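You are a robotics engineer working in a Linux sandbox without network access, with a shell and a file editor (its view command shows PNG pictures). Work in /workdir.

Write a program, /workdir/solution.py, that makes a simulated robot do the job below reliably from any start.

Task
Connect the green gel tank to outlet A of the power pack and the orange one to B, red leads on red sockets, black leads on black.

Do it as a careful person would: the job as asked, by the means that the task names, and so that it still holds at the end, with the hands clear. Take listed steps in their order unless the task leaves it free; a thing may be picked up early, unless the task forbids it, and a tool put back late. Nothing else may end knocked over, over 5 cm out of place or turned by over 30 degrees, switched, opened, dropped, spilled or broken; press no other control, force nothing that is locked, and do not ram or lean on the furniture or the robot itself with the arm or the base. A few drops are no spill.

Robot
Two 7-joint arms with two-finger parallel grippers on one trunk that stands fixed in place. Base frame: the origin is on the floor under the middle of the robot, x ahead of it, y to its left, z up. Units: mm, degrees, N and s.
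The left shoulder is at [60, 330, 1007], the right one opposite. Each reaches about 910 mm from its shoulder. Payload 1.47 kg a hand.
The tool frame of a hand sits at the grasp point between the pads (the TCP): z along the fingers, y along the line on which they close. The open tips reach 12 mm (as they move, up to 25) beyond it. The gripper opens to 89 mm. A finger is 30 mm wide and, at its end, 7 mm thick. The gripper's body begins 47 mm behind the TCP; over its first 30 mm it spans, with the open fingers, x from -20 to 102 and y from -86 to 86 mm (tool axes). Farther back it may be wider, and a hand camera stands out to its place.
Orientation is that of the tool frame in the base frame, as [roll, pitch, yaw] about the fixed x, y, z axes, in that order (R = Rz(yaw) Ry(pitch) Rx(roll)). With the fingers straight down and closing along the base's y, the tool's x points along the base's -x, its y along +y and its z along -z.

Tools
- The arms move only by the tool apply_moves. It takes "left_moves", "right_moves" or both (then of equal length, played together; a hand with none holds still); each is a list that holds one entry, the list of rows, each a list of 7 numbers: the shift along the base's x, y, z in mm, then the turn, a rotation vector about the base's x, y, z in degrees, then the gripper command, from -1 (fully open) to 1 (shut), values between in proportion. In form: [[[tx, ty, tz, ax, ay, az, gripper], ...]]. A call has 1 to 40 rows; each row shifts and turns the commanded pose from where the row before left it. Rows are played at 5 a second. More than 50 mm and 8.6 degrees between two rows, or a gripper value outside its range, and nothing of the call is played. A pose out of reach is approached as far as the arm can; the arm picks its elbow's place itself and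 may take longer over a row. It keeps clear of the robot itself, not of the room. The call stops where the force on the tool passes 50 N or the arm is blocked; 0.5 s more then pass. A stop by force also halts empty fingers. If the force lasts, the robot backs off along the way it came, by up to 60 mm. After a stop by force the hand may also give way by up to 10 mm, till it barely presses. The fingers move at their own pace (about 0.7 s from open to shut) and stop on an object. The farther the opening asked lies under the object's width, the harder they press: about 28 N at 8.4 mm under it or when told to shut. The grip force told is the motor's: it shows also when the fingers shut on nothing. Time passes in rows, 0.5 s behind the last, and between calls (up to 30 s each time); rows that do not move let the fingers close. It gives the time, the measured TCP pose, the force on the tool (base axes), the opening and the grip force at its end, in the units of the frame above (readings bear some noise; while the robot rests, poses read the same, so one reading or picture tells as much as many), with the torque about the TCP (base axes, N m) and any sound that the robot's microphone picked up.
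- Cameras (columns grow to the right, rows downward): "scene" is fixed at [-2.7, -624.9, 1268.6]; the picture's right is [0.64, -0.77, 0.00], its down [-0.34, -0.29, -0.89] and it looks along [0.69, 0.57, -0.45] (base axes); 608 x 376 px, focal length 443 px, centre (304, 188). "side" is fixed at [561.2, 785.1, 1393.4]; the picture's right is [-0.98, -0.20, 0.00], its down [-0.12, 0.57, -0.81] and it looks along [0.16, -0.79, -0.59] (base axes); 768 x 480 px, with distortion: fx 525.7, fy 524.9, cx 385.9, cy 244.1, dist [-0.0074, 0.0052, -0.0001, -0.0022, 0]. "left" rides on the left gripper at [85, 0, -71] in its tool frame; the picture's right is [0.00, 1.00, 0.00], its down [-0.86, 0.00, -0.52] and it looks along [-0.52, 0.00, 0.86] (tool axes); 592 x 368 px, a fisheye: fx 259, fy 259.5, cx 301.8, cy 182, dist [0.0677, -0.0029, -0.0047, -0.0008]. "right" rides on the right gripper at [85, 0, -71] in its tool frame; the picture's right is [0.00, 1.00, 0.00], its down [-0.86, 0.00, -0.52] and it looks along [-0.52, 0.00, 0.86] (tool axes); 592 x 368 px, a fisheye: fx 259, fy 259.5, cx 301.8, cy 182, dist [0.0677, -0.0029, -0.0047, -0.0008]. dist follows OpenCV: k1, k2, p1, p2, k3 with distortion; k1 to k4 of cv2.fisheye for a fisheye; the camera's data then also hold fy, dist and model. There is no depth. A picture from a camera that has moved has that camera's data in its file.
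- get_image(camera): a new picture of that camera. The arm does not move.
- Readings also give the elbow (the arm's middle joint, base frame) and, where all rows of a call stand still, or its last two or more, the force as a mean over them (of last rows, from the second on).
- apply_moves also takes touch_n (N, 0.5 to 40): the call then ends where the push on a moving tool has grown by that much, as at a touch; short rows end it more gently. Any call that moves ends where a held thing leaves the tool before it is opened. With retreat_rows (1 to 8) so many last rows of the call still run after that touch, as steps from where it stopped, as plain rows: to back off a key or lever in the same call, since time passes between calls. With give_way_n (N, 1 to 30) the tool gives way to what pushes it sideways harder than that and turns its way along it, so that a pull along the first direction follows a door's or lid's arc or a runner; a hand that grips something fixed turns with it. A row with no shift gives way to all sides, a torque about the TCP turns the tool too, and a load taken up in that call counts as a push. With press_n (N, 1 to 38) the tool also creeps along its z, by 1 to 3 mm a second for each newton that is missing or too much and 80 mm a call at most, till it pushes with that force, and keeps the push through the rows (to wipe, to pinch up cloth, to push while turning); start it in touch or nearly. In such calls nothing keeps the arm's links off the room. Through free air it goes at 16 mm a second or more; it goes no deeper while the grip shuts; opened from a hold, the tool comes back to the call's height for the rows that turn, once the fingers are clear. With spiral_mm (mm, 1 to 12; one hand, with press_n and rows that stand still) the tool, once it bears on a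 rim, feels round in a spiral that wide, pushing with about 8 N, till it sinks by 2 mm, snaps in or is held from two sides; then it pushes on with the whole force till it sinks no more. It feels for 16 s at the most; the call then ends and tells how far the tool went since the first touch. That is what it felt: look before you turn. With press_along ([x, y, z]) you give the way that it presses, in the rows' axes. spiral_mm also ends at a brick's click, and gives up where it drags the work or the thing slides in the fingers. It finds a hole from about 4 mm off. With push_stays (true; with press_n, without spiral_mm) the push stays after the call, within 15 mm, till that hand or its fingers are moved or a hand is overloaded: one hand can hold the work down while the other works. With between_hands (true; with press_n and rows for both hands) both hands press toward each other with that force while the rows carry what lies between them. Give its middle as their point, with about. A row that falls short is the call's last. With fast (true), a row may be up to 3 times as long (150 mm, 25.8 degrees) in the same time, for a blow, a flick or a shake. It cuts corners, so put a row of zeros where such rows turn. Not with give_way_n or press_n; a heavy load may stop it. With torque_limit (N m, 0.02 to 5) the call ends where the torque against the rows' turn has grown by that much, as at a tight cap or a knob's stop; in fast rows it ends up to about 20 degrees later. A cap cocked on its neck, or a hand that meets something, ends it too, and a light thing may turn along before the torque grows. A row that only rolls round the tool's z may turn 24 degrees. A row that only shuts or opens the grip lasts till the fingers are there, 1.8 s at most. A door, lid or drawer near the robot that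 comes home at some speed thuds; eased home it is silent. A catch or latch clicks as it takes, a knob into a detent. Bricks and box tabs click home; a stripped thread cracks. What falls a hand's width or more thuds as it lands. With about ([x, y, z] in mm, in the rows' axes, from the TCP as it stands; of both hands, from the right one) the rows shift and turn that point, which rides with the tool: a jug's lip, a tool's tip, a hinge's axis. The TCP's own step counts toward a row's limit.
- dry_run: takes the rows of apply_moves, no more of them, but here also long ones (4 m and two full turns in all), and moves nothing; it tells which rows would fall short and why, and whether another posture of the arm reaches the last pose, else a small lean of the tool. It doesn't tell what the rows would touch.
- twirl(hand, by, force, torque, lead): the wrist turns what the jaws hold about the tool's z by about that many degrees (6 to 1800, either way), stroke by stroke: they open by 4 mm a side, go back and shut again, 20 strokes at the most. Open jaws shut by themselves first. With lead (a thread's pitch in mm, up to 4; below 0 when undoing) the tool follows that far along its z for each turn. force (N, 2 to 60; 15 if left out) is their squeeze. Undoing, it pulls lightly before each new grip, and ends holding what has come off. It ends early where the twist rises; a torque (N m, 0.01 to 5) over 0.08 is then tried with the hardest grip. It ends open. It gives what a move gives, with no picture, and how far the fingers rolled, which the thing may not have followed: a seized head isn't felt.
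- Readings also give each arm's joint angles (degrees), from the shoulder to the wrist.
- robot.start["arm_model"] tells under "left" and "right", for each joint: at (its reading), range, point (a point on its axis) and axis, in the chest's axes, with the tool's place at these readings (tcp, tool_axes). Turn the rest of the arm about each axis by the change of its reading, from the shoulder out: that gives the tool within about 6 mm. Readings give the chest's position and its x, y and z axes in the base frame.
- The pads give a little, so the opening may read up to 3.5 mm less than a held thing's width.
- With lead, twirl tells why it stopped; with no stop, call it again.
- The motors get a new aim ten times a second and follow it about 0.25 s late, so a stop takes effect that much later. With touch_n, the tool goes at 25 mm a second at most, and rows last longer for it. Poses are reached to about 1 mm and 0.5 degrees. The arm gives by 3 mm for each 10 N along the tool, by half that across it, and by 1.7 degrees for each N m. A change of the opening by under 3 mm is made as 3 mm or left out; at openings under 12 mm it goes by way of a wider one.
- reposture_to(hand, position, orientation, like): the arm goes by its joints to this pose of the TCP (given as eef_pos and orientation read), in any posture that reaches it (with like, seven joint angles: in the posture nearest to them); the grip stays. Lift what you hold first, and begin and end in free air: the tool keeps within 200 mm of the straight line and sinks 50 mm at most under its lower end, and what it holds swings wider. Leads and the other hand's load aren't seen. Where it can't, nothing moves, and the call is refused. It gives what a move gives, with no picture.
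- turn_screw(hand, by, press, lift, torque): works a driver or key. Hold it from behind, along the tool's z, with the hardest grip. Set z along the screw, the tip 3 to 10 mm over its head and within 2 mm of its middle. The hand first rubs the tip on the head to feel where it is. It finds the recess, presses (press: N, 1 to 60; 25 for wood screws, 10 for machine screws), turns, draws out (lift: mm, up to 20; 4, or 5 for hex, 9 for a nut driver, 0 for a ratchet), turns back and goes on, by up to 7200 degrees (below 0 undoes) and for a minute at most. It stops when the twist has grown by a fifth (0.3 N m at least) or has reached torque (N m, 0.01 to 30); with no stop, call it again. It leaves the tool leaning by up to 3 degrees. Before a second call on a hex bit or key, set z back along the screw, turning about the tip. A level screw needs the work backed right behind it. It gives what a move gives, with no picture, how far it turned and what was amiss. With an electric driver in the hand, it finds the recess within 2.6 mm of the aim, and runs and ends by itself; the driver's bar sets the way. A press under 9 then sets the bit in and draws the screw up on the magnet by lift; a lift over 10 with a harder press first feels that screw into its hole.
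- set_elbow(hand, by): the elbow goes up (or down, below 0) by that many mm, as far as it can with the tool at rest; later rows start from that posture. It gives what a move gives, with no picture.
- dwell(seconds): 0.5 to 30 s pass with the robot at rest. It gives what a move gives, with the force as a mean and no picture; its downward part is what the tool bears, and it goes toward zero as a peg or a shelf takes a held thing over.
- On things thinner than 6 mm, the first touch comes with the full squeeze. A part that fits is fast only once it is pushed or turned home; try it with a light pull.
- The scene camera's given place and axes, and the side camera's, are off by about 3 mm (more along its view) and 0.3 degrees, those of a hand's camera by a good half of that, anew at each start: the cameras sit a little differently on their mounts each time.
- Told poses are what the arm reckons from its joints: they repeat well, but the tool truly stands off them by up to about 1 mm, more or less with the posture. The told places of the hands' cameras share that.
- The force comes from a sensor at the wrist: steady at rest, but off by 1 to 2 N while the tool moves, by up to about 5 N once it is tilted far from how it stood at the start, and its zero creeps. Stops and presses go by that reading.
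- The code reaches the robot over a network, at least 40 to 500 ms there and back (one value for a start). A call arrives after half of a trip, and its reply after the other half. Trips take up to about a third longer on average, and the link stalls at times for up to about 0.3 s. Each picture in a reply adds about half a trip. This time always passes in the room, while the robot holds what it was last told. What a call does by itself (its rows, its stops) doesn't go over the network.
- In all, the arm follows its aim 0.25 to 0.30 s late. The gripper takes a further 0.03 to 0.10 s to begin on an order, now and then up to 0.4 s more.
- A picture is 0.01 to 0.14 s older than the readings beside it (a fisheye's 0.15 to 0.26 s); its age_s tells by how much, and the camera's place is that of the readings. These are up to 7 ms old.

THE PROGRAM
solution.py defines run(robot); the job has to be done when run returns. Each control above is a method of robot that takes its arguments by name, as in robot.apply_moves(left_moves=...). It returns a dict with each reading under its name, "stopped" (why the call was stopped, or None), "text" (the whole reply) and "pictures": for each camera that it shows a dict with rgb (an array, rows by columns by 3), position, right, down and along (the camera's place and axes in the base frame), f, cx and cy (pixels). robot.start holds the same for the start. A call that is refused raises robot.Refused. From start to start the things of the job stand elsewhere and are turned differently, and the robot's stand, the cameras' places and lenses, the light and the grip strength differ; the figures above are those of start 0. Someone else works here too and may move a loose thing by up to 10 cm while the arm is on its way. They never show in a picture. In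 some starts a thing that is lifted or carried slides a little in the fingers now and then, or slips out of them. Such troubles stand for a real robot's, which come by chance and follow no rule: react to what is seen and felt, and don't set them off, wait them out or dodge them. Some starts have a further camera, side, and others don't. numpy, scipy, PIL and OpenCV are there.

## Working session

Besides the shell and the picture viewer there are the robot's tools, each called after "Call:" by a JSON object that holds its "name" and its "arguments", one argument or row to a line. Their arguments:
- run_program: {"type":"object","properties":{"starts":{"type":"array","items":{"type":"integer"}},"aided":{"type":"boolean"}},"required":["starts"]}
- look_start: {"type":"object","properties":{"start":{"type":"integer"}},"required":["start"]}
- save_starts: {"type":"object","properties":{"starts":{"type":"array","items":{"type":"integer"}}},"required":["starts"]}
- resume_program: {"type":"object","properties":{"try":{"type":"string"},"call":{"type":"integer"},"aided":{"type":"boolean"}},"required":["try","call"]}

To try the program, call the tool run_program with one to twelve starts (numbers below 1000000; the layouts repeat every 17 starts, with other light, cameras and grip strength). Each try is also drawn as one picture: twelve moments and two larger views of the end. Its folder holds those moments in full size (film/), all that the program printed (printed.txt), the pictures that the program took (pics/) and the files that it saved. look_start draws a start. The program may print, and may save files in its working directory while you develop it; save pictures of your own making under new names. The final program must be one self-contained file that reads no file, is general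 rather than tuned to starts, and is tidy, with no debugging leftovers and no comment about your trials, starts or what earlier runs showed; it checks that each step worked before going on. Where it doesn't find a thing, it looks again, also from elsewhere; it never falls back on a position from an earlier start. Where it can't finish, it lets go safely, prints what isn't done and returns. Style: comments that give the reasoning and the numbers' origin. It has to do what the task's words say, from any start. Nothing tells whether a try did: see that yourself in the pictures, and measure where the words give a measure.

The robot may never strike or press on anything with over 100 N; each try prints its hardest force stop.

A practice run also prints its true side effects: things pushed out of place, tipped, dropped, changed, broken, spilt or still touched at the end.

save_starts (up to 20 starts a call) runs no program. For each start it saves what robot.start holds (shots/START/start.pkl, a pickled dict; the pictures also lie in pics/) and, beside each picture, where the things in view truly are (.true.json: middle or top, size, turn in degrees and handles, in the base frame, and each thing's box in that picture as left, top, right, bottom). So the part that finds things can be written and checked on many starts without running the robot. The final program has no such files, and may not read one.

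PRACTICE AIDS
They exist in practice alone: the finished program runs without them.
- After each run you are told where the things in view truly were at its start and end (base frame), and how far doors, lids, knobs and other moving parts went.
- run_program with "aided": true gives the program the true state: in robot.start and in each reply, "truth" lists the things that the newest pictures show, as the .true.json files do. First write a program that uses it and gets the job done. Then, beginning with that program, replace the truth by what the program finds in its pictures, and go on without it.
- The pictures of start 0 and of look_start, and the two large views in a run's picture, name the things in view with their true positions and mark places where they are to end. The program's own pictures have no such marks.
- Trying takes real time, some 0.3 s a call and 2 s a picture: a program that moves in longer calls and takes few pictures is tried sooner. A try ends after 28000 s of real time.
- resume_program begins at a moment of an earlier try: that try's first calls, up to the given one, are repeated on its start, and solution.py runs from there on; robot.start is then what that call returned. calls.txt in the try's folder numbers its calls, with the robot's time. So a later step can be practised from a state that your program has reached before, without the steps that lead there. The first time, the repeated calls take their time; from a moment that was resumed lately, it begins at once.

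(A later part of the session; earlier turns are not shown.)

```bash
cd /workdir && cat src/20_see.py
```

```text
# ---------------------------------------------------------------------------------------- seeing

def finger_points(width):
    """Corners of both fingers' outlines in the tool frame, one array for each finger."""
    return [np.array([(sx * half, side * (width / 2 + y), z) for z, reach, half in FINGER
                      for y in (0, reach) for sx in (-1, 1)]) for side in (-1, 1)]


class View:
    """A hand camera's picture with its fisheye model."""

    def __init__(self, picture, mount, shift, width):
        """`mount` is the camera's told place and axes on the tool, `shift` what it is off by."""
        self.eye = np.array(picture['position'], float)
        self.axes = np.column_stack([picture[k] for k in ('right', 'down', 'along')])
        self.focal = np.array([picture['f'], picture.get('fy', picture['f'])])
        self.centre = np.array([picture['cx'], picture['cy']])
        self.dist = np.array(picture['dist'], float)
        self.tool = self.axes @ mount[1].T
        self.tcp = self.eye - self.tool @ mount[0]
        self.eye += self.tool @ shift
        # Table, floor and walls are grey, so the median tint of the picture is the colour cast.
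        rgb = np.asarray(picture['rgb'], np.float32)
        lit = rgb[rgb.min(axis=2) > 25]
        self.rgb = rgb / np.median(lit / lit.mean(axis=1, keepdims=True), axis=0)
        # The black fingers look like black plugs, so what they cover counts as unseen.
        self.open = np.ones(rgb.shape[:2], np.uint8)
        for finger in finger_points(width):
            for k in range(0, len(finger) - 4, 4):
                corners = self.pixels(self.tcp + finger[k:k + 8] @ self.tool.T)
                cv2.fillConvexPoly(self.open, cv2.convexHull(np.int32(corners)), 0)
        self.open = cv2.erode(self.open, np.ones((7, 7), np.uint8))     # and 3 px of blur

    def pixels(self, points):
        q = (points - self.eye) @ self.axes
        off = np.hypot(q[..., 0], q[..., 1])
        angle = np.arctan2(off, q[..., 2])
        bent = angle * np.polyval([*self.dist[3::-1], 1], angle ** 2)
        pixels = q[..., :2] * (bent / np.maximum(off, 1e-9))[..., None] * self.focal + self.centre
        return np.where(angle[..., None] < 1.5, pixels, pixels * 9)     # the model ends near 90 deg

    def onto(self, point, plane, normal):
        """Where the line of sight through `point` meets the plane through `plane`."""
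        ray = point - self.eye
        return self.eye + ray * ((plane - self.eye) @ normal) / (ray @ normal)


class Chart:
    """A view redrawn true to scale on a plane, with x down the rows and y along the columns."""

    def __init__(self, view, middle, half, step, axes=(X, Y)):
        self.middle, self.step, self.axes = np.array(middle, float), step, np.array(axes)
        self.half = np.round(np.array(half) / step).astype(int)
        rows, columns = np.mgrid[-self.half[0]:self.half[0] + 1, -self.half[1]:self.half[1] + 1]
        points = self.middle + np.dstack([rows, columns]) * step @ self.axes
        pixels = view.pixels(points).astype(np.float32)
        rgb = cv2.remap(view.rgb, pixels, None, cv2.INTER_CUBIC, borderMode=cv2.BORDER_REPLICATE)
        # The offset keeps the grain in dark parts from showing as colour.
        self.red, self.green, self.blue = np.maximum(rgb, 0).transpose(2, 0, 1) + 6
        rim = np.linalg.norm((pixels - view.centre) / view.focal, axis=2) > 1.12    # lens's edge
        self.seen = (cv2.remap(view.open, pixels, None, cv2.INTER_NEAREST) > 0) & ~rim

    def darkness(self, widest):
        """0 to 1: how much darker than their surroundings things up to `widest` across are.

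        Green is used because red and black leads are equally dark in it."""
        size = int(widest / self.step) | 1
        ground = cv2.morphologyEx(cv2.GaussianBlur(self.green, (0, 0), 1.2 / self.step), cv2.MORPH_CLOSE,
                                  cv2.getStructuringElement(cv2.MORPH_ELLIPSE, (size, size)))
        return np.clip(1 - self.green / ground, 0, 1) * self.seen

    def offsets(self, pattern, turn):
        c, s = np.cos(np.radians(turn)), np.sin(np.radians(turn))
        return pattern[:, :2] @ [[c, s], [-s, c]] / self.step

    def read(self, layer, pattern, pose):
        """The layer's weighted sum under a pattern laid at the given pose."""
        spots = self.half + self.axes @ (pose.at - self.middle) / self.step \
            + self.offsets(pattern, pose.heading)
        return float(map_coordinates(layer, spots.T, order=1) @ pattern[:, 2])

    def response(self, layer, pattern, turn):
        """What `read` gives at every pixel."""
        spots = np.round(self.offsets(pattern, turn)).astype(int)
        reach = np.abs(spots).max(axis=0)
        kernel = np.zeros(2 * reach + 1, np.float32)
        np.add.at(kernel, tuple((spots + reach).T), pattern[:, 2])
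        return cv2.filter2D(np.float32(layer), -1, kernel, borderType=cv2.BORDER_REPLICATE)

    def matches(self, parts, turns=(0,), apart=10):
        """Yields (score, pose) of a thing, the best first.

        Its parts are pairs of layer and pattern.  The weakest part gives the score, so that all
        of them have to be there; all together then settle the pose."""
        best = np.full(self.seen.shape, -np.inf, np.float32)
        best_turn = np.zeros_like(best)
        for turn in turns:
            weakest = np.min([self.response(*part, turn) for part in parts], axis=0)
            best_turn[weakest > best] = turn
            best = np.maximum(best, weakest)

        def pose(x):
            return Pose(self.middle + x[:2] @ self.axes, x[2] if len(turns) > 1 else turns[0])

        while True:
            peak = np.unravel_index(best.argmax(), best.shape)
            start = np.r_[(peak - self.half) * self.step, best_turn[peak]]
            simplex = start + np.vstack([np.zeros(3), np.diag([self.step, self.step, 3])])
            fit = minimize(lambda x: -sum(self.read(*part, pose(x)) for part in parts), start,
                           method='Nelder-Mead', options={'initial_simplex': simplex, 'maxfev': 200})
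            yield float(best[peak]), pose(fit.x)
            cv2.circle(best, (int(peak[1]), int(peak[0])), int(apart / self.step), -9, -1)


def patch(xs, ys, weight, pitch=1.0):
    """Points (x, y, weight) that fill a rectangle and share the weight."""
    x, y = np.meshgrid(*(np.linspace(a, b, int(abs(b - a) / pitch) + 1) for a, b in (xs, ys)))
    return np.column_stack([x.ravel(), y.ravel(), np.full(x.size, weight / x.size)])


def both_sides(xs, ys, weight, pitch=1.0):
    half = patch(xs, ys, weight / 2, pitch)
    return np.vstack([half, half * [1, -1, 1]])


def arc(radii, start, weight, span=60):
    points = [r * toward(a)[:2] for r in radii for a in range(start, start + span, 15)]
    return np.column_stack([points, np.full(len(points), weight / len(points))])


def excess(a, b):
    """By how much one colour channel outweighs another, whatever the brightness."""
    return (a - b) / (a + b)


def lid_pattern():
    """The whole lid, and a 6 mm band on each side of its edge that pins the edge down."""
    long, wide = TANK_HALF
    parts = [patch((-long, long), (-wide, wide), 0.5, 4)]
    for offset, weight in ((-1, 0.125), (1, -0.125)):
        band = np.array([1, 6]) * offset
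        ends = patch(long + band, (-wide, wide), weight / 2, 2)
        parts += [both_sides((-long, long), wide + band, weight, 2), ends, ends * [-1, 1, 1]]
    return np.vstack(parts)


def find_tank(view, colour, middle, half):
    """Score (1: all of it in plain view) and pose of a lid in the plane of `middle`.

    The heading points to the red post."""
    chart = Chart(view, middle, half, 2)
    warm, yellow = excess(chart.red, chart.green), excess(chart.green, chart.blue)
    # The lids reach 0.25 in this measure, their glow on the white pack 0.08.
    tint = np.minimum(warm if colour == 'orange' else -warm, yellow)
    lid = np.clip((tint - 0.12) / 0.05, -1, 1) * chart.seen
    score, tank = next(chart.matches([(lid, lid_pattern())], range(-90, 90, 4)))
    redness = {}
    for heading in (tank.heading, tank.heading + 180):
        post = tank.at + POST_ALONG['red'] * toward(heading) + (POST_TOP - LID_TOP) * UP
        top = Chart(view, post, (9, 9), 1)
        redness[heading] = np.median(excess(top.red, top.green))
    return score, Pose(tank.at, wrap(max(redness, key=redness.get)))


def find_pack(view, middle, half):
    """Score and pose of the pack's top; the heading points from its face to its back.

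    It is known by its vents: six dark lines of 140 mm, from 3 to 53 mm behind the middle."""
    chart = Chart(view, middle, half, 1.25)
    vents = [patch((x - 1, x + 1), (-68, 68), 1 / 6) for x in range(3, 54, 10)]
    ribs = [patch((x - 1, x + 1), (-68, 68), -1 / 7) for x in range(-2, 59, 10)]
    plain = [both_sides((0, 56), (72, 80), -0.15), both_sides((0, 56), (60, 68), 0.15),
             patch((-14, -4), (-68, 68), -0.2), patch((60, 68), (-68, 68), -0.2)]
    return next(chart.matches([(chart.darkness(9), np.vstack(vents + ribs + plain))],
                              np.arange(-45, 46, 1.5)))


def find_edge(view, start, outward):
    """How far the bare table goes on from `start`, up to 300 mm: its shade is even till there."""
    chart = Chart(view, start + 160 * outward, (120, 160), 1, (X, outward))
    # The median along the table's depth leaves only narrow dips of the cables, which are closed.
    shade = grey_closing(np.median(np.log(chart.green), axis=0), 13)
    # Within 10 mm a soft shadow changes the shade by a tenth, the drop to the floor by a half.
    steps = np.flatnonzero(np.abs(shade[10:] - shade[:-10]) > 0.25)
    return min(steps[0] + 10, 300) if steps.size else 300


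# A plug as seen from above, about its middle, with x from the pin to the cable: a dark barrel with
# light flanks that ends at the pin and goes on as a thin cable, and the pin's yellow.
BARREL = np.vstack([patch((-11, 17), (-4.5, 4.5), 1), both_sides((-11, 17), (8, 11), -0.8),
                    both_sides((-26, -15), (3.5, 6), -0.3), patch((20, 40), (-1.5, 1.5), 0.2),
                    both_sides((26, 40), (5, 8), -0.2)])
BRASS = [np.vstack([patch((-27, -15), (-1.2, 1.2), 1), patch((-27, -15), flank, -1)])
         for flank in ((4, 6), (-6, -4))]
CORE = patch((-10, 16), (-4, 4), 1)
FINGER_ROOM = both_sides((-10, 23), (8.5, 19), 1)


def find_plugs(view, middle, half, axes=(X, Y)):
    """The free plugs that lie in a plane through `middle`."""
    chart = Chart(view, middle, half, 1, axes)
    dark = np.clip((chart.darkness(35) - 0.2) / 0.3, 0, 1)      # a lead gives 0.6, its shadow 0.2
    yellow = np.minimum(chart.red, chart.green) - chart.blue
    brass = np.clip(yellow / cv2.blur(chart.green, (25, 25)), 0, 0.25) * chart.seen * 6
    parts = [(dark, BARREL)] * 2 + [(brass, pattern) for pattern in BRASS]
    plugs = []
    for count, (score, pose) in enumerate(chart.matches(parts, range(-180, 180, 10), apart=11)):
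        if score < 0.2 or count == 40:
            return plugs
        # A pin that points down looks dull, but a clear barrel, which gives 1.1, makes up for it.
        score = max(score, chart.read(dark, BARREL, pose) - 0.5)
        redness = chart.read(excess(chart.red, chart.green), CORE, pose)
        if score > 0.4 and chart.read(dark, CORE, pose) > 0.68 \
                and all(norm(pose.at - p.at) > 9 for p in plugs):
            plugs.append(Plug(*pose, 'red' if redness > 0.25 else 'black', score,
                              chart.read(np.float32(dark > 0.7), FINGER_ROOM, pose)))


def find_hole(view, guess, inward):
    """Score, place and colour of the empty socket near `guess`, on a face square to `inward`.

    Its mouth is a light ring, 2.9 mm in radius, round a dark hole."""
    across = unit(view.tool[:, 1] - inward * (view.tool[:, 1] @ inward))
    chart = Chart(view, guess, (22, 18), 0.3, (np.cross(inward, across), across))
    light = np.log(cv2.GaussianBlur(chart.green + chart.blue, (0, 0), 1))
    # Every sixth of the ring has to be lighter than both sides of it, which no edge or letter is.
    sixths = [np.vstack([arc([2.6, 2.9, 3.2], start, 1), arc(beside, start, -1)])
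              for start in range(0, 360, 60) for beside in ([0.6, 1.2], [4.6, 5.2])]
    score, hole = next(chart.matches([(light, sixth) for sixth in sixths]))
    redness = chart.read(excess(chart.red, chart.green), arc([5, 6], 0, 1, 360), hole)
    return score, hole.at, 'red' if redness > 0.25 else 'black'


def find_tip(view, guess, within):
    """Score and place of the held pin's tip, both it and `guess` in the tool frame, and how long
    a piece of the pin shows before the barrel.

    One view leaves its depth open: it is taken to lie at the guess's tool z."""
    chart = Chart(view, view.tcp + view.tool @ guess, (within + 15, 7), 0.3, view.tool.T[:2])
    brass = excess(np.minimum(chart.red, chart.green), chart.blue)
    end = np.vstack([patch((0.3, 4), (-1, 1), 1, 0.5), patch((-4, -0.3), (-1, 1), -1, 0.5)])
    sides = [np.vstack([patch((1.5, 5), (-1, 1), 1, 0.5), patch((1.5, 5), ys, -1, 0.5)])
             for ys in ((3, 4), (-4, -3))]
    for score, seen in chart.matches([(brass, part) for part in (end, end, *sides)], apart=2):
        tip = view.tool.T @ (seen.at - view.tcp)
        # The jaws hold the plug in their middle, or beside a cable that they caught with it.
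        if abs(tip[1]) < 2.5 and abs(tip[0] - guess[0]) < within or score < 0:
            break
    along = [chart.read(brass, patch((x, x), (-1, 1), 1, 0.5), seen) for x in np.arange(1.5, 18, 0.25)]
    return score, tip, 1.5 + 0.25 * np.sum(np.minimum.accumulate(along) > np.median(along[:10]) / 2)


def find_camera_shift(view, width):
    """Score, and the shift of the camera on its mount that makes it see the fingertips in place.

    A camera sits up to 4 mm off, which would use up the play between the jaws and a plug."""
    middle = np.array([13.8, 0, FINGERTIP])     # of the fingertips' corners on the camera's side
    chart = Chart(view, view.tcp + view.tool @ middle, (9, 22), 0.3, view.tool.T[:2])
    end = np.vstack([patch((-2, -0.3), (2, 5), -1, 0.5), patch((0.3, 2), (2, 5), 1, 0.5)])
    pad = np.vstack([patch((-8, -1), (1, 2.7), -1, 0.5), patch((-8, -1), (-1.3, 0.4), 1, 0.5)])
    edges = [(edge + [0, width / 2, 0]) * [1, side, 1] for edge in (end, pad) for side in (-1, 1)]
    score, seen = next(chart.matches([(np.log(chart.green), edge) for edge in edges]))
    return score, middle - view.tool.T @ (seen.at - view.tcp)


def nearest_point(*sights):
    """The point nearest to some (eye, point) lines of sight, and by how much they miss it."""
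    across = [np.eye(3) - np.outer(p - eye, p - eye) / norm(p - eye) ** 2 for eye, p in sights]
    point = np.linalg.solve(sum(across), sum(m @ eye for m, (eye, _) in zip(across, sights)))
    return point, sum(norm(m @ (point - eye)) for m, (eye, _) in zip(across, sights))


def same_plug(plugs, at):
    """The one that is meant at this place; a plug's shadow may lie nearer, but it scores less."""
    return min(plugs, key=lambda plug: norm(plug.at - at) - 25 * plug.score)


def fit_plug(views, plug):
    """The plug in space, from a view from above and one from aside; None if they do not agree.

    Each view shows it best in a plane that holds its axis and faces the camera.  The axis is where
    the two planes of sight through the plug meet."""
    at, axis = plug.at, toward(plug.heading)
    for _ in range(3):
        sights, normals = [], []
        for view in views:
            axes = np.array([axis, unit(np.cross(at - view.eye, axis))])
            seen = [other for other in find_plugs(view, at, (70, 70), axes)
                    if other.colour == plug.colour and abs(other.heading) < 50]
            if not seen:
                return None
            other = same_plug(seen, at)
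            sights.append((view.eye, other.at))
            normals.append(np.cross(other.at - view.eye, toward(other.heading)[:2] @ axes))
        at, miss = nearest_point(*sights)
        axis = unit(np.cross(*normals) * (np.cross(*normals) @ axis))
    if miss > 4:
        return None
    return plug._replace(at=at, heading=heading_of(axis), tilt=float(np.degrees(np.arcsin(axis[2]))))
```

```bash
cd /workdir && cat src/30_hand.py src/40_bench.py
```

```text
# ---------------------------------------------------------------------------------------- moving

def tool_axes(angles):
    """The tool's axes for (heading, pitch, roll).

    At zero the fingers point down and tool x, the camera's side, lies along the heading.  Pitch
    raises tool x; roll turns about it and swings the fingers to the left."""
    heading, pitch, roll = angles
    return Rotation.from_euler('ZYX', [heading, -pitch, roll], degrees=True).as_matrix() * [1, -1, -1]


def turn_between(a, b):
    return Rotation.from_matrix(b @ a.T).as_rotvec(degrees=True)


class Link:
    """The robot and its latest reply, which holds the readings of both arms."""

    def __init__(self, robot):
        self.robot, self.reply = robot, robot.start
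        self.snapped = False            # whether a plug has been heard going home

    def call(self, tool, **arguments):
        try:
            self.reply = getattr(self.robot, tool)(**arguments)
        except self.robot.Refused as refusal:
            raise Trouble(f'{tool} was refused ({refusal})') from None
        self.snapped |= 'snap' in str(self.reply.get('heard'))
        return self.reply


class Hand:
    """One arm.  Its heading counts whole turns, as the wrist cannot go round and round."""

    # N m per radian, fitted to how the tool gives under known loads.
    JOINT_STIFFNESS = np.array([1400, 1200, 750, 750, 1000, 550, 1e9])

    def __init__(self, link, name):
        self.link, self.name, self.side = link, name, 1 if name == 'left' else -1
        self.model = link.reply['arm_model'][name]
        self.chest = np.array(link.reply['chest position'], float)
        self.shoulder = self.chest + self.model['point'][0]
        picture = link.reply['pictures'][name]
        self.mount = (self.axes.T @ (picture['position'] - self.tcp),
                      self.axes.T @ np.column_stack([picture[k] for k in ('right', 'down', 'along')]))
        self.camera_shift = np.zeros(3)
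        self.opening = JAWS
        wound = self.bearing(self.tcp) + self.side * self.read('joint angles')[6]
        self.angles = np.array([wrap(heading_of(self.axes[:, 0]), wound), 0, 0])
        self.tip = None                 # of the held plug's pin, in the tool frame
        self.askew = 0                  # about how far the pin points up, toward the wrist
        self.lean = 0                   # about tool y, while a pin that sits askew is pushed in

    def read(self, what):
        return np.array(self.link.reply[f'{self.name}_{what}'], float)

    @property
    def tcp(self):
        return self.read('eef_pos')

    @property
    def axes(self):
        return Rotation.from_euler('xyz', self.read('orientation'), degrees=True).as_matrix()

    @property
    def wrench(self):
        return np.r_[self.read('wrist_force'), self.read('torque')]

    def bearing(self, point):
        """Heading from the shoulder to a point; the last joint turns 175 deg either way of it."""
        return heading_of(point - self.shoulder)

    def reaches(self, at, angles):
        """By the arm's model the wrist is 247 mm behind the TCP and 76 aside; it gets 649 far."""
        fingers = tool_axes(angles)[:, 2]
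        offset = at - 247 * fingers - self.shoulder
        return np.hypot(offset @ fingers, norm(np.cross(offset, fingers)) - 76) < 638

    def within_reach(self, at, angles):
        """The place, drawn in toward the shoulder at its height as far as the arm needs."""
        at = np.array(at, float)
        while not self.reaches(at, angles) and norm((at - self.shoulder)[:2]) > 400:
            at -= 5 * toward(self.bearing(at))
        return at

    def reaching(self, at):
        """The pose at a place, or as near as it gets, pitched no more than it takes to reach it.

        Pitch adds up to 140 mm of reach; nearer in it would lay the tool on the forearm's line."""
        pitch = next((pitch for pitch in range(0, 45, 5) if self.reaches(at, (0, pitch, 0))), 45)
        return self.within_reach(at, (0, pitch, 0)), (0, pitch, 0)

    def look(self):
        picture = self.link.robot.get_image(camera=self.name)['pictures'][self.name]
        return View(picture, self.mount, self.camera_shift, float(self.read('gripper_width')))

    def play(self, steps, **options):
        """Plays (shift, turn) steps and tells whether something stopped them."""
        rows = [[*map(float, step), 1 - 2 * self.opening / 89] for step in steps]
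        for first in range(0, len(rows), 40):
            reply = self.link.call('apply_moves', **{f'{self.name}_moves': [rows[first:first + 40]]},
                                   **options)
            if reply['stopped']:
                return True
        return False

    def grip(self, opening):
        self.opening = opening
        self.play([np.zeros(6)])

    def steady_force(self):
        """The force as a mean over a second at rest; a single reading is 0.4 N off."""
        self.play([np.zeros(6)] * 5)
        return self.read('mean force')

    def press(self, push, **options):
        """Stands for two seconds, in which the robot builds up this push."""
        self.play([np.zeros(6)] * 10, press_n=norm(push), press_along=list(push / norm(push)),
                  **options)

    def travel(self, way, step, **options):
        """Follows (position, angles) waypoints, None for unchanged; tells whether it was stopped."""
        poses, self.lean = [(self.tcp, self.angles)], 0
        for goal, goal_angles in way:
            at, angles = poses[-1]
            goal = at if goal is None else np.array(goal, float)
            goal_angles = angles if goal_angles is None else np.array(goal_angles, float)
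            count = int(max(norm(goal - at) / step, np.abs(goal_angles - angles).sum() / 8)) + 1
            for pose in zip(np.linspace(at, goal, count + 1)[1:-1],
                            np.linspace(angles, goal_angles, count + 1)[1:-1]):
                # A turn on the way may carry the wrist out of reach.
                poses.append((self.within_reach(*pose) if norm(goal_angles - angles) else pose[0], pose[1]))
            poses.append((goal, goal_angles))
        steps, at, axes = [], self.tcp, self.axes
        for goal, angles in poses[1:]:
            change = np.r_[goal - at, turn_between(axes, tool_axes(angles))]
            parts = int(max(norm(change[:3]) / 49, norm(change[3:]) / 8.5)) + 1
            steps += [change / parts] * parts
            at, axes = goal, tool_axes(angles)
        # A row at rest lets the arm catch up, since a picture is older than its reply.
        stopped = self.play(steps + [np.zeros(6)] * (not options), **options)
        astray = norm(turn_between(self.axes, axes)) > 6 or norm(self.tcp - at) > 15
        self.angles = angles if not stopped and not astray else \
            min(poses, key=lambda pose: norm(turn_between(self.axes, tool_axes(pose[1]))))[1]
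        if astray and not stopped:
            raise Trouble('a pose is out of reach')
        return stopped

    def go(self, *way, step=40):
        """A move through free air."""
        if self.travel(way, step):
            raise Trouble(f'the {self.name} arm was stopped: {self.link.reply["stopped"]}')

    def haul(self, *way):
        """A move on which a lead may catch; tells whether it got through.

        3.5 N at a corner would swing a tank round, and the reading drifts by half of that.  So a
        real pull is told by its easing when the hand gives way."""
        holding = self.holds_plug()
        for goal in way:
            for _ in range(8):
                before = self.wrench[:3]
                if not self.travel([goal], 10, touch_n=2):
                    break
                if holding and not self.holds_plug():
                    raise Trouble('the plug has slipped out')
                pull = self.steady_force()
                self.go((self.tcp + 12 * unit(pull - before), None))
                if norm(self.steady_force() - pull) > 0.8:
                    return False
            else:
                return False
        return True

    def feel(self, at, newtons=3, step=5):
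        """A slow move that ends at a touch; tells whether there was one."""
        return self.travel([(at, None)], step, touch_n=newtons)

    def raise_elbow(self):
        """Tipping the tool up swings the elbow out and down, toward what stands beside the table."""
        if self.read('elbow')[2] < self.shoulder[2] + 180 and abs(self.read('joint angles')[2]) > 15:
            with suppress(Trouble):
                self.link.call('set_elbow', hand=self.name, by=150.0)

    def reposture(self, at, angles):
        """Goes by the joints toward the plain posture: elbow on top and forearm not rolled."""
        bearing = self.bearing(at)
        like = [-self.side * bearing, 5, 0, 110, 0, 70 - angles[1], self.side * (angles[0] - bearing)]
        orientation = Rotation.from_matrix(tool_axes(angles)).as_euler('xyz', degrees=True)
        self.link.call('reposture_to', hand=self.name, position=[*map(float, at)],
                       orientation=[*map(float, orientation)], like=[*map(float, like)])
        if norm(turn_between(self.axes, tool_axes(angles))) > 6:
            raise Trouble('the arm did not get back into its plain posture')
        self.angles = np.array(angles, float)

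    def unwind(self, at, angles):
        """Gets to a pose in the plain posture: left to itself, the elbow drifts.

        A wrist that has folded the wrong way can only be turned back with the tool on the
        forearm's line, which is at a pitch of about 60 deg."""
        try:
            self.reposture(at, angles)
        except Trouble:
            with suppress(Trouble):
                self.go((at, (0, 60, 0)))
            self.reposture(at, (0, 60, 0))
            self.go((at, angles))
            self.reposture(at, angles)

    def compliance(self):
        """How far the tool gives (mm, deg) under a wrench (N, N m) in the present posture."""
        turn, shift, points, directions = np.eye(3), self.chest, [], []
        for point, axis, zero, angle in zip(*(np.array(self.model[k]) for k in ('point', 'axis', 'at')),
                                            self.read('joint angles')):
            points.append(turn @ point + shift)
            directions.append(turn @ axis)
            joint = Rotation.from_rotvec(axis * (angle - zero), degrees=True).as_matrix()
            turn, shift = turn @ joint, shift + turn @ (point - joint @ point)
        jacobian = np.hstack([np.cross(directions, self.tcp - points) / 1000, directions]).T
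        give = jacobian / self.JOINT_STIFFNESS @ jacobian.T * np.repeat([1000, 57.3], 3)[:, None]
        # The tool's own give: 0.29 mm/N along the fingers, 0.19 across, 1.66 deg per N m.
        give[:3, :3] += 0.19 * np.eye(3) + 0.10 * np.outer(self.axes[:, 2], self.axes[:, 2])
        give[3:, 3:] += 1.66 * np.eye(3)
        return give

    def bear(self, push, point, rest, advance=np.zeros(3)):
        """Makes a point of the tool push with just this force, square and with no side load.

        The arm gives about 1 mm/N, and not along the load: a plain push would bind a pin in its
        socket.  So the command leads by the give to come.  `rest` is the wrench in free air."""
        lever = self.axes @ point
        square = tool_axes(self.angles) @ Rotation.from_rotvec(self.lean * Y, degrees=True).as_matrix()
        wanted = -np.r_[push, np.cross(lever / 1000, push)]
        step = self.compliance() @ (self.wrench - rest - wanted)
        step += np.r_[advance + lever - square @ point, turn_between(self.axes, square)]
        count = max(3, int(norm(step[:3]) / 4))
        return self.play([step / count] * count)

    def unload(self, point, rest):
        for _ in range(2):
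            self.bear(np.zeros(3), point, rest)

    def holds_plug(self):
        # The barrel is 12 mm thick; the pads give up to 3.5, and a cable beside it adds up to 3.
        return self.opening == 0 and 8.5 < self.read('gripper_width') < 15.5


# ------------------------------------------------------------------------------ where things are

Socket = namedtuple('Socket', 'tank colour on_pack')


def describe(socket):
    place = f'outlet {"AB"[socket.tank == "orange"]}' if socket.on_pack else f'the {socket.tank} tank'
    return f'{socket.colour} socket of {place}'


def lying_height(tilt):
    """How high a plug's middle is when it rests on its barrel's rims or on its 4 mm pin's tip."""
    sin, cos = np.sin(np.radians(tilt)), np.cos(np.radians(tilt))
    return max(ahead * sin + radius * cos
               for ahead, radius in ((TIP_TO_MIDDLE, 2), (13, PLUG_RADIUS), (-19, PLUG_RADIUS)))


def box_distance(points, pose, half, top):
    """How far points lie outside a box that stands on the table; below zero inside."""
    along, across = toward(pose.heading), toward(pose.heading + 90)
    out = np.column_stack([np.abs((points - pose.at) @ along) - half[0],
                           np.abs((points - pose.at) @ across) - half[1], points[:, 2] - top])
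    return np.linalg.norm(np.maximum(out, 0), axis=1) + np.minimum(out.max(axis=1), 0)


def gripper_points():
    """Points on the outside of the gripper, its jaws ready for a plug, in the tool frame."""
    points = [np.linspace(finger[k], finger[k + 4], 6)
              for finger in finger_points(JAWS) for k in range(len(finger) - 4)]
    points.append([(104, y, -69) for y in (-25, 25)] + [(-54, y, -84) for y in (-30, 30)])
    return np.vstack(points)            # the last are the camera and the box on the other side


class Bench:
    """What is known of the table, the pack, the tanks and the plugs that are in."""

    GRIPPER = gripper_points()

    def __init__(self):
        self.table = None
        self.pack = None
        self.tanks = {}
        self.seated = set()

    def level(self, point, height):
        return np.array([point[0], point[1], self.table + height])

    def mouth(self, socket):
        """The middle of a socket's mouth, and the way into it."""
        if socket.on_pack:
            inward, left = toward(self.pack.heading), toward(self.pack.heading + 90)
            at = self.pack.at - PACK_HALF[0] * inward + SOCKET_LEFT[socket[:2]] * left
            return self.level(at, SOCKET_HEIGHT), inward
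        tank = self.tanks[socket.tank]
        return self.level(tank.at + POST_ALONG[socket.colour] * toward(tank.heading), POST_TOP), -UP

    def clearance(self, points):
        """The least distance from these points to the pack, the tanks and the seated plugs."""
        boxes = [(self.pack, PACK_HALF, PACK_TOP)]
        for name, tank in self.tanks.items():
            boxes.append((tank, TANK_HALF, LID_TOP))
            for colour in POST_ALONG:
                post = Socket(name, colour, False)
                # A seated plug and the upright start of its cable stand 70 mm above the post.
                boxes.append((Pose(self.mouth(post)[0], tank.heading), (13, 13),
                              POST_TOP + 70 * (post in self.seated)))
        for socket in self.seated:
            if socket.on_pack:
                at, inward = self.mouth(socket)
                boxes.append((Pose(at - 21 * inward, self.pack.heading), (21, 6), SOCKET_HEIGHT + 6))
        return min(box_distance(points, pose, half, self.table + top).min()
                   for pose, half, top in boxes)

    def room(self, at, angles):
        return self.clearance(at + self.GRIPPER @ tool_axes(angles).T)

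    def survey(self, views):
        """Finds both tanks, the pack between them and the table's height in a view of each side.

        Gives the tanks' colours, or None."""
        def best_tank(view, names, heights):
            return max(((*find_tank(view, name, [*view.tcp[:2] + [80, 0], z], (280, 330)), name)
                        for name in names for z in heights), key=lambda found: found[0])

        # A lid has its true size only in a chart at its true height.
        lids = [best_tank(view, ('green', 'orange'), view.tcp[2] - np.arange(150, 330, 25))
                for view in views]
        names = [name for _, _, name in lids]
        if min(score for score, _, _ in lids) < 0.4 or names[0] == names[1]:
            return None
        # The two views of the pack's top then give the height to a few millimetres.
        top = (lids[0][1].at + lids[1][1].at) / 2 + (PACK_TOP - LID_TOP) * UP
        for _ in range(2):
            packs = [find_pack(view, top, (220, 200)) for view in views]
            top, miss = nearest_point(*((view.eye, pack.at) for view, (_, pack) in zip(views, packs)))
        if min(score for score, _ in packs) < 0.17 or miss > 12:
            return None
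        self.table = top[2] - PACK_TOP
        self.pack = Pose(top, np.mean([pack.heading for _, pack in packs]))
        for view, name in zip(views, names):
            self.tanks[name] = best_tank(view, [name], [self.table + LID_TOP])[1]
        return names

    def track_tank(self, view, name):
        """Follows a tank, which may have been moved by up to 10 cm, if enough of it is seen."""
        known = self.tanks[name]
        score, tank = find_tank(view, name, self.level(known.at, LID_TOP), (230, 180))
        if score > 0.4:
            self.tanks[name] = Pose(tank.at, known.heading + wrap(2 * (tank.heading - known.heading)) / 2)

    def track_pack(self, view):
        score, pack = find_pack(view, self.level(self.pack.at, PACK_TOP), (190, 200))
        if score > 0.17:
            self.pack = pack
        return score > 0.17

    def free_plugs(self, view, middle, half):
        """Plugs in a level plane, without those that would lie behind something solid."""
        return [plug for plug in find_plugs(view, middle, half)
                if self.clearance(np.linspace(plug.at, view.eye, 60)[1:]) > 0]
```

```bash
cd /workdir && sed -n 1,380p src/50_worker.py
```

```text
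# --------------------------------------------------------------------------------------- the job

class Worker:
    """A hand and its share of the job: the tank and the two leads on its side of the pack."""

    TANK_ROLL = 55      # the fingers point this far inward at a post, clear of the arm's line
    WATCHING = (0, 20, 0)       # pitched like this, the camera looks nearly straight down
    HOVER = 25          # from nearer than this the pin hides the socket's ring
    HEEL = np.array([-14, 0, FINGERTIP])        # the fingertips' lower edge when they lean

    def __init__(self, hand, bench):
        self.hand, self.bench = hand, bench
        self.outward = hand.side * Y
        self.tank_name = None
        self.helper = None
        self.failed_spots = []
        self.edge = None        # how far outward the bare table goes
        self.rest = None        # the wrench in free air, while this hand holds the pack
        self.idle = None        # the force reading of the empty hand at home

    @property
    def tank(self):
        return self.bench.tanks[self.tank_name]

    @property
    def lengthwise(self):
        """The heading of the tank's far end."""
        return wrap(2 * self.tank.heading) / 2

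    def beside(self, ahead, aside, height):
        """A place counted from the tank's middle: along it, outward from it, up from the table."""
        return self.bench.level(self.tank.at + ahead * toward(self.lengthwise)
                                + aside * toward(self.lengthwise + 90 * self.hand.side), height)

    def lifted(self, height):
        """The place over the hand's present one that is at least this high."""
        hand = self.hand
        return hand.within_reach([*hand.tcp[:2], max(hand.tcp[2], self.bench.table + height)], hand.angles)

    # --------------------------------------------------------------------------------- looking

    def home_pose(self):
        """Beside the pack and over the leads: from there the camera sees all of its side."""
        if self.bench.pack is None:
            return self.hand.chest + [540, 0, 30] + 320 * self.outward, self.WATCHING
        return self.bench.level(self.bench.pack.at - 175 * X + 320 * self.outward, 290), self.WATCHING

    def go_home(self):
        hand, (at, angles) = self.hand, self.home_pose()
        if norm(hand.tcp - at) > 5 or norm(hand.angles - angles) > 1:
            above = hand.within_reach([*hand.tcp[:2], max(hand.tcp[2], at[2] - 50)], hand.angles)
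            # Pitching down before rolling back keeps the tool off the forearm's line, where the
            # wrist would flip.
            lowered = (hand.angles[0], min(hand.angles[1], 40), hand.angles[2])
            try:
                hand.go((above, None), ((2 * above + at) / 3, lowered), (at, angles))
            except Trouble:
                hand.unwind(at, angles)
        joints = hand.read('joint angles')
        if max(abs(joints[2]), abs(joints[4])) > 30 or abs(joints[6]) > 60:
            hand.unwind(at, angles)

    def check_camera(self):
        """Pitched by 36 deg the camera sees the fingertips against the light table under them."""
        hand = self.hand
        for ahead in (115, 175):
            hand.go((self.home_pose()[0] + ahead * X, (0, 36, 0)))
            score, shift = find_camera_shift(hand.look(), float(hand.read('gripper_width')))
            if score > 0.4 and norm(shift) < 7:
                hand.camera_shift = shift
                break
        self.go_home()

    def feel_height(self):
        """Takes the table's height from a touch on the pack's top, which is sure to be bare."""
        hand, bench = self.hand, self.bench
        self.watch_pack()
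        at = bench.level(bench.pack.at - 40 * X + 55 * self.outward, PACK_TOP + FINGERTIP)
        hand.go((at + 90 * UP, (0, 0, 0)), (at + 25 * UP, None))
        if hand.feel(at - 12 * UP, step=2):
            bench.table += hand.tcp[2] - at[2]
        self.go_home()

    def watch_pack(self):
        self.go_home()
        at, angles = self.home_pose()
        for nearer in (0, 70, 130):
            if nearer:
                self.hand.go((at + nearer * (X / 2 - self.outward), angles))
            if self.bench.track_pack(self.hand.look()):
                break

    def overviews(self):
        """Yields views of this side: from home, then from other places."""
        self.go_home()
        self.idle = self.hand.wrench[:3]
        home, angles = self.home_pose()
        for ahead, aside in ((0, 0), (140, 40), (-30, 100), (10, -170)):
            if ahead:
                self.hand.go((home + ahead * X + aside * self.outward, angles))
            view = self.hand.look()
            self.bench.track_tank(view, self.tank_name)
            self.bench.track_pack(view)
            yield view

    def plugs_in(self, view, height):
        """The free plugs on this side that lie on the table (height 0), a lid or the pack.

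        Plugs score about 1; things beyond the table's edge that look like one reach 0.75."""
        bench = self.bench
        middle = bench.level(view.tcp + 120 * X, height + PLUG_RADIUS)
        return [plug for plug in bench.free_plugs(view, middle, (260, 330))
                if (plug.at - bench.pack.at) @ self.outward > -PACK_HALF[1]
                and (plug.at @ self.outward < self.edge + 15 or plug.score > 0.9)
                and (not height or bench.clearance(plug.at[None] - 8 * UP) < 0)]

    def size_up(self):
        """Notes where the table ends, and gives the leads' colours in the order to take them.

        The lead next to the tank goes first, so that the other is not drawn across it."""
        view = next(self.overviews())
        start = self.beside(0, 100, 0)
        self.edge = start @ self.outward + find_edge(view, start, self.outward)
        plugs = [plug for plug in self.plugs_in(view, 0) if plug.score > 0.6]
        inner = min(plugs, key=lambda plug: plug.at @ self.outward, default=None)
        return ('black', 'red') if inner and inner.colour == 'black' else ('red', 'black')

    def bare_spot(self, view, colour):
        """A place beside the tank that is clear of all plugs and of the other colour's lead."""
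        chart = Chart(view, self.beside(0, 190, 3), (130, 110), 1)
        red = cv2.dilate(np.uint8(excess(chart.red, chart.green) > 0.15), np.ones((5, 5))) > 0
        other = (chart.darkness(35) > 0.35) & (red != (colour == 'red'))
        clutter = cv2.GaussianBlur(np.float32(other), (0, 0), 10)
        plugs = self.plugs_in(view, 0)

        def cost(spot):
            return (chart.read(clutter, patch((-35, 45), (-15, 15), 1, 3), Pose(spot, 0))
                    + sum(np.all(np.abs(plug.at - spot)[:2] < (70, 35)) for plug in plugs)
                    + 5 * (spot @ self.outward > self.edge - 50)
                    + norm(spot - self.beside(-50, 165, 3)) / 3000)

        # From 125 mm on, the open fingers clear the tank whichever way the plug comes to lie.
        return min((self.beside(ahead, aside, 3) for ahead in (-50, -10) for aside in range(125, 251, 5)),
                   key=cost)

    # ---------------------------------------------------------------------------- taking a plug

    def grasp_pose(self, plug):
        """TCP and angles for a plug, and the room that they leave.

        Beside a tank the hand leans away about the plug's axis; past 20 deg the lower finger
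        would stand on the table with the plug out of the jaws."""
        heading = wrap(plug.heading, self.hand.bearing(plug.at))
        corners = [(GRIP_BACK + x, y * (SNUG / 2 + 7), FINGERTIP) for x in (-15, 15) for y in (-1, 1)]
        options = []
        for pitch in (plug.tilt, 0):
            for roll in sorted(range(-20, 21, 2), key=abs):
                angles = (heading, pitch, roll)
                axes = tool_axes(angles)
                depth = (lying_height(plug.tilt) + np.min(corners @ axes[2])) / axes[2, 2]
                at = plug.at - axes @ [-GRIP_BACK, 0, depth]
                room = self.bench.room(at, angles) if self.hand.reaches(at, angles) else -9
                options.append((at, angles, min(room, 4)))
        return max(options, key=lambda option: option[2])

    def failures_at(self, point):
        return sum(norm((point - spot)[:2]) < 15 for spot in self.failed_spots)

    def spot_plug(self, colour):
        """The handiest free plug of this colour.

        The lead's other plug gets dragged a little, so the one that is left should be the one with
        more room: farther from the tank, and from the table's edge beyond."""
        def cost(plug):
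            _, (_, _, roll), room = self.grasp_pose(plug)
            return (-min(abs((plug.at - self.tank.at) @ self.outward - 190), 120) + 500 * plug.crowd
                    + 30 * (4 - room) + 10 * max(abs(roll) - 14, 0)
                    + 1000 * max(0.9 - plug.score, 0) + 120 * self.failures_at(plug.at))

        found = []
        for view in self.overviews():
            for height in (0, LID_TOP, PACK_TOP):
                found += [plug for plug in self.plugs_in(view, height) if plug.colour == colour]
                if any(plug.score > 0.7 and not self.failures_at(plug.at) for plug in found):
                    return min(found, key=cost)
        self.go_home()
        if not found:
            raise Trouble(f'no free {colour} plug was found')
        return min(found, key=cost)

    def view_plug(self, plug, aside, above):
        """A view from `aside` mm to the left of a plug's line."""
        hand = self.hand
        angles = (wrap(plug.heading, hand.bearing(plug.at)), 0, 0)
        at = plug.at + tool_axes(angles) @ [-25, -aside, -above]
        while self.bench.room(at, angles) < 20:
            at[2] += 10
        hand.go((hand.within_reach(at, angles), angles))
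        return hand.look()

    def close_look(self, plug):
        """The plug as seen from above and from 40 deg aside, which tells its height and tilt.

        A plug lies tilted when its cable rises right behind it."""
        bench = self.bench
        for _ in range(2):
            top = self.view_plug(plug, 0, 115)
            seen = [other for other in bench.free_plugs(top, plug.at, (130, 130))
                    if other.colour == plug.colour]
            if not seen:
                raise Trouble('the plug is not where it was seen')
            guess, plug = plug, same_plug(seen, plug.at)
            if norm(plug.at - guess.at) < 25:
                break
        # The side away from the tank and toward the robot is tried first.
        left = toward(plug.heading + 90)
        for aside in np.array([130, 95, -130, -95]) * (1 if left @ (self.outward - X) > 0 else -1):
            # Other furniture may stand beyond the table's edge.
            if (plug.at + aside * left) @ self.outward > max(self.edge + 40, plug.at @ self.outward):
                continue
            fitted = fit_plug((top, self.view_plug(plug, aside, 95)), plug)
            if fitted and fitted.at[2] > bench.table - 3:
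                # A cable that sinks to the table makes a level plug read up to 5 deg low.
                fitted = fitted._replace(tilt=0) if -9 < fitted.tilt < 3.5 else fitted
                # Lying on the table, it is at a height that is known better than it is seen.
                lying = bench.level(fitted.at, lying_height(fitted.tilt))
                return fitted._replace(at=top.onto(fitted.at, lying, UP)) \
                    if fitted.at[2] < lying[2] + 5 else fitted
        raise Trouble('two views of the plug do not agree')

    def straddle(self, at, angles):
        """Brings the open fingers down on both sides of a plug.

        A fingertip may stand on a cable, which lies 4 mm high.  If it meets another plug, 8 mm or
        more, the fingers come down farther along and push that one away as they slide back."""
        hand, down = self.hand, tool_axes(angles)[:, 2]
        hand.go((at - 75 * down, angles))
        for shift in np.outer((0, 35, -35, 55, -55), toward(angles[0])):
            start = at + shift
            if self.bench.room(start, angles) < 0 or not hand.reaches(start, angles):
                continue
            hand.go((start - 30 * down, None), step=20)
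            if not hand.feel(start - 14 * down):
                hand.feel(start + 6 * down, step=2)
            if (start - hand.tcp) @ down < 5.5:
                if shift.any():
                    hand.go((hand.tcp - 2 * down, None))
                    hand.feel(hand.tcp - shift, newtons=5, step=3)
                    hand.feel(at + 6 * down, step=2)
                return
            hand.go((start - 30 * down, None), step=20)
        raise Trouble('the fingers did not come down beside the plug')

    def grasp(self, plug):
        """Takes the plug and lifts it; tells whether it sits deep and square enough."""
        hand = self.hand
        at, angles, room = self.grasp_pose(plug)
        if room < 0:
            raise Trouble('there is no room for the fingers at the plug')
        along, _, down = tool_axes(angles).T
        self.straddle(at, angles)
        # With the jaws nearly shut, a finger that leans or stood on a cable may get lower.
        if (plug.at - hand.tcp) @ down > 21:
            hand.go((hand.tcp - 1.5 * down, None))
            hand.grip(SNUG)
            hand.feel(at + 6 * down, step=2)
        depth = (plug.at - hand.tcp) @ down + 0.5
        if depth > FINGERTIP + 1:
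            raise Trouble('the fingertips stand too high for the plug')
        hand.grip(0)
        if not hand.holds_plug():
            raise Trouble('the fingers shut on no plug')
        hand.tip = np.array([-GRIP_BACK - TIP_TO_MIDDLE, 0, min(depth, FINGERTIP)])
        # Giving toward the cable keeps a lead that lies taut from pulling on its tank.
        hand.go((hand.tcp - 6 * down, None),
                (hand.within_reach(hand.tcp - 40 * down + 15 * along, angles), None), step=10)
        # A lean of the hand cures a pin that points down by up to 10 deg.
        return self.see_tip(hand.look(), 9) and hand.askew > -10.7 and depth < FINGERTIP - 0.5

    def see_tip(self, view, within):
        """Notes where the held pin's tip is and how it points; tells whether it was seen."""
        hand = self.hand
        if not hand.holds_plug():
            raise Trouble('the plug has slipped out')
        score, tip, length = find_tip(view, hand.tip, within)
        # A pin gives 0.11 to 0.25, anything else under 0.06; against the green lid it is as faint.
        if score < (0.04 if norm(tip - hand.tip) < 2 else 0.085):
            return False
        # The barrel hides all but 10.5 mm of a square pin, and 0.45 less for each degree upward.
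        hand.tip, hand.askew = tip, (length - 10.5) / 0.45
        return True

    def pick_up(self, plug):
        try:
            plug = self.close_look(plug)
            if not self.grasp(plug):
                raise Trouble('the plug sits badly in the fingers')
        except Trouble:
            self.failed_spots.append(plug.at)
            raise

    def lay_out(self, colour):
        """Brings the held plug to a bare spot, pin first, so that its cable trails flat behind it.

        If the lead catches on the way, the hand stays where it is."""
        hand, level = self.hand, self.bench.level
        home, angles = self.home_pose()
        if hand.holds_plug() and hand.haul(
                (self.lifted(170), None),
                (self.beside(-60, 150, 190), (0, *self.level_out()[1:])),
                (level(home, 210), angles)):
            spot = self.bare_spot(hand.look(), colour)
            start = hand.within_reach(level(spot + 130 * X, 50), (0, 0, 0))
            if hand.haul((start + 50 * UP, (0, 0, 0))):
                hand.feel(start, step=10)
                hand.feel(level(spot, 45), newtons=2.5, step=10)

    def let_go(self):
        """Sets a held plug down on whatever lies under the hand, and backs off with open jaws."""
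        hand = self.hand
        if hand.holds_plug():
            upright = (hand.angles[0], 0, 0)
            with suppress(Trouble):
                hand.go((hand.within_reach(hand.tcp, upright), upright))
                hand.feel(self.bench.level(hand.tcp, FINGERTIP - 5), newtons=6)
        if hand.opening == 0:
            hand.grip(max(JAWS, hand.read('gripper_width') + 10))
        hand.go((hand.within_reach(hand.tcp - 50 * hand.axes[:, 2], hand.angles), None), step=15)
        hand.opening = JAWS

    # -------------------------------------------------------------------------------- carrying

    def plugging_pose(self, socket, gap):
        """TCP and angles that put the pin's tip `gap` in front of a socket."""
        hand, (mouth, inward) = self.hand, self.bench.mouth(socket)

        def pose(gap, *angles):
            return mouth - gap * inward - tool_axes(angles) @ hand.tip, angles

        if not socket.on_pack:
            return pose(gap, 0, 90, -self.TANK_ROLL * hand.side)
        # Each degree of roll about the pin adds 2.5 mm of reach; some has to be left for a lean.
        heading, rolls = self.bench.pack.heading - 180 * hand.side, hand.side * np.arange(0, 20, 5)
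        roll = next((roll for roll in rolls if hand.reaches(*pose(-PIN, heading, 8, roll))), rolls[-1])
        return pose(gap, heading, 0, roll)

    def draw_out(self):
        """Draws the lead out from under the tank's far corner; tells whether it came free.

        A tank that stands on a cable turns freely about its opposite foot, so the pull goes along
        that diagonal.  Up to 3.5 N free a pinched cable; one that lies round the foot would lift
        the tank at 5 N."""
        hand = self.hand
        way = [hand.within_reach(self.beside(*place), self.WATCHING) for place in
               ((0, 85, 60), (60, 82, 85), (110, 80, 110), (165, 92, 150), (165, 92, 215))]
        hand.haul((way[0], self.WATCHING))
        for goal in way[1:]:
            for point in np.linspace(hand.tcp, goal, int(norm(goal - hand.tcp) / 15) + 2)[1:]:
                hand.go((point, self.WATCHING), step=8)
                if norm(hand.wrench[:3] - self.idle) > 4.3:
                    hand.go((self.beside(60, 85, 70), None), step=12)
                    return False
        return True

    @contextmanager
    def tipping(self, owner):
        """Holds the other worker's tank by its near post, tipped by 10 deg onto its inner feet."""
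        hand, angles = self.hand, (owner.lengthwise, 30, 0)     # clear of a plug that is in the post

        def over_post(height):
            heel = owner.beside(-POST_ALONG['red'] - 10, 0, LID_TOP + height)
            return heel - tool_axes(angles) @ self.HEEL

        hand.opening = 44
        try:
            hand.go((hand.within_reach(over_post(200), angles), angles))
            self.bench.track_tank(hand.look(), owner.tank_name)
            hand.go((over_post(45) - 25 * X, None), (over_post(25), None), step=20)
            hand.feel(over_post(-6), step=2)
```

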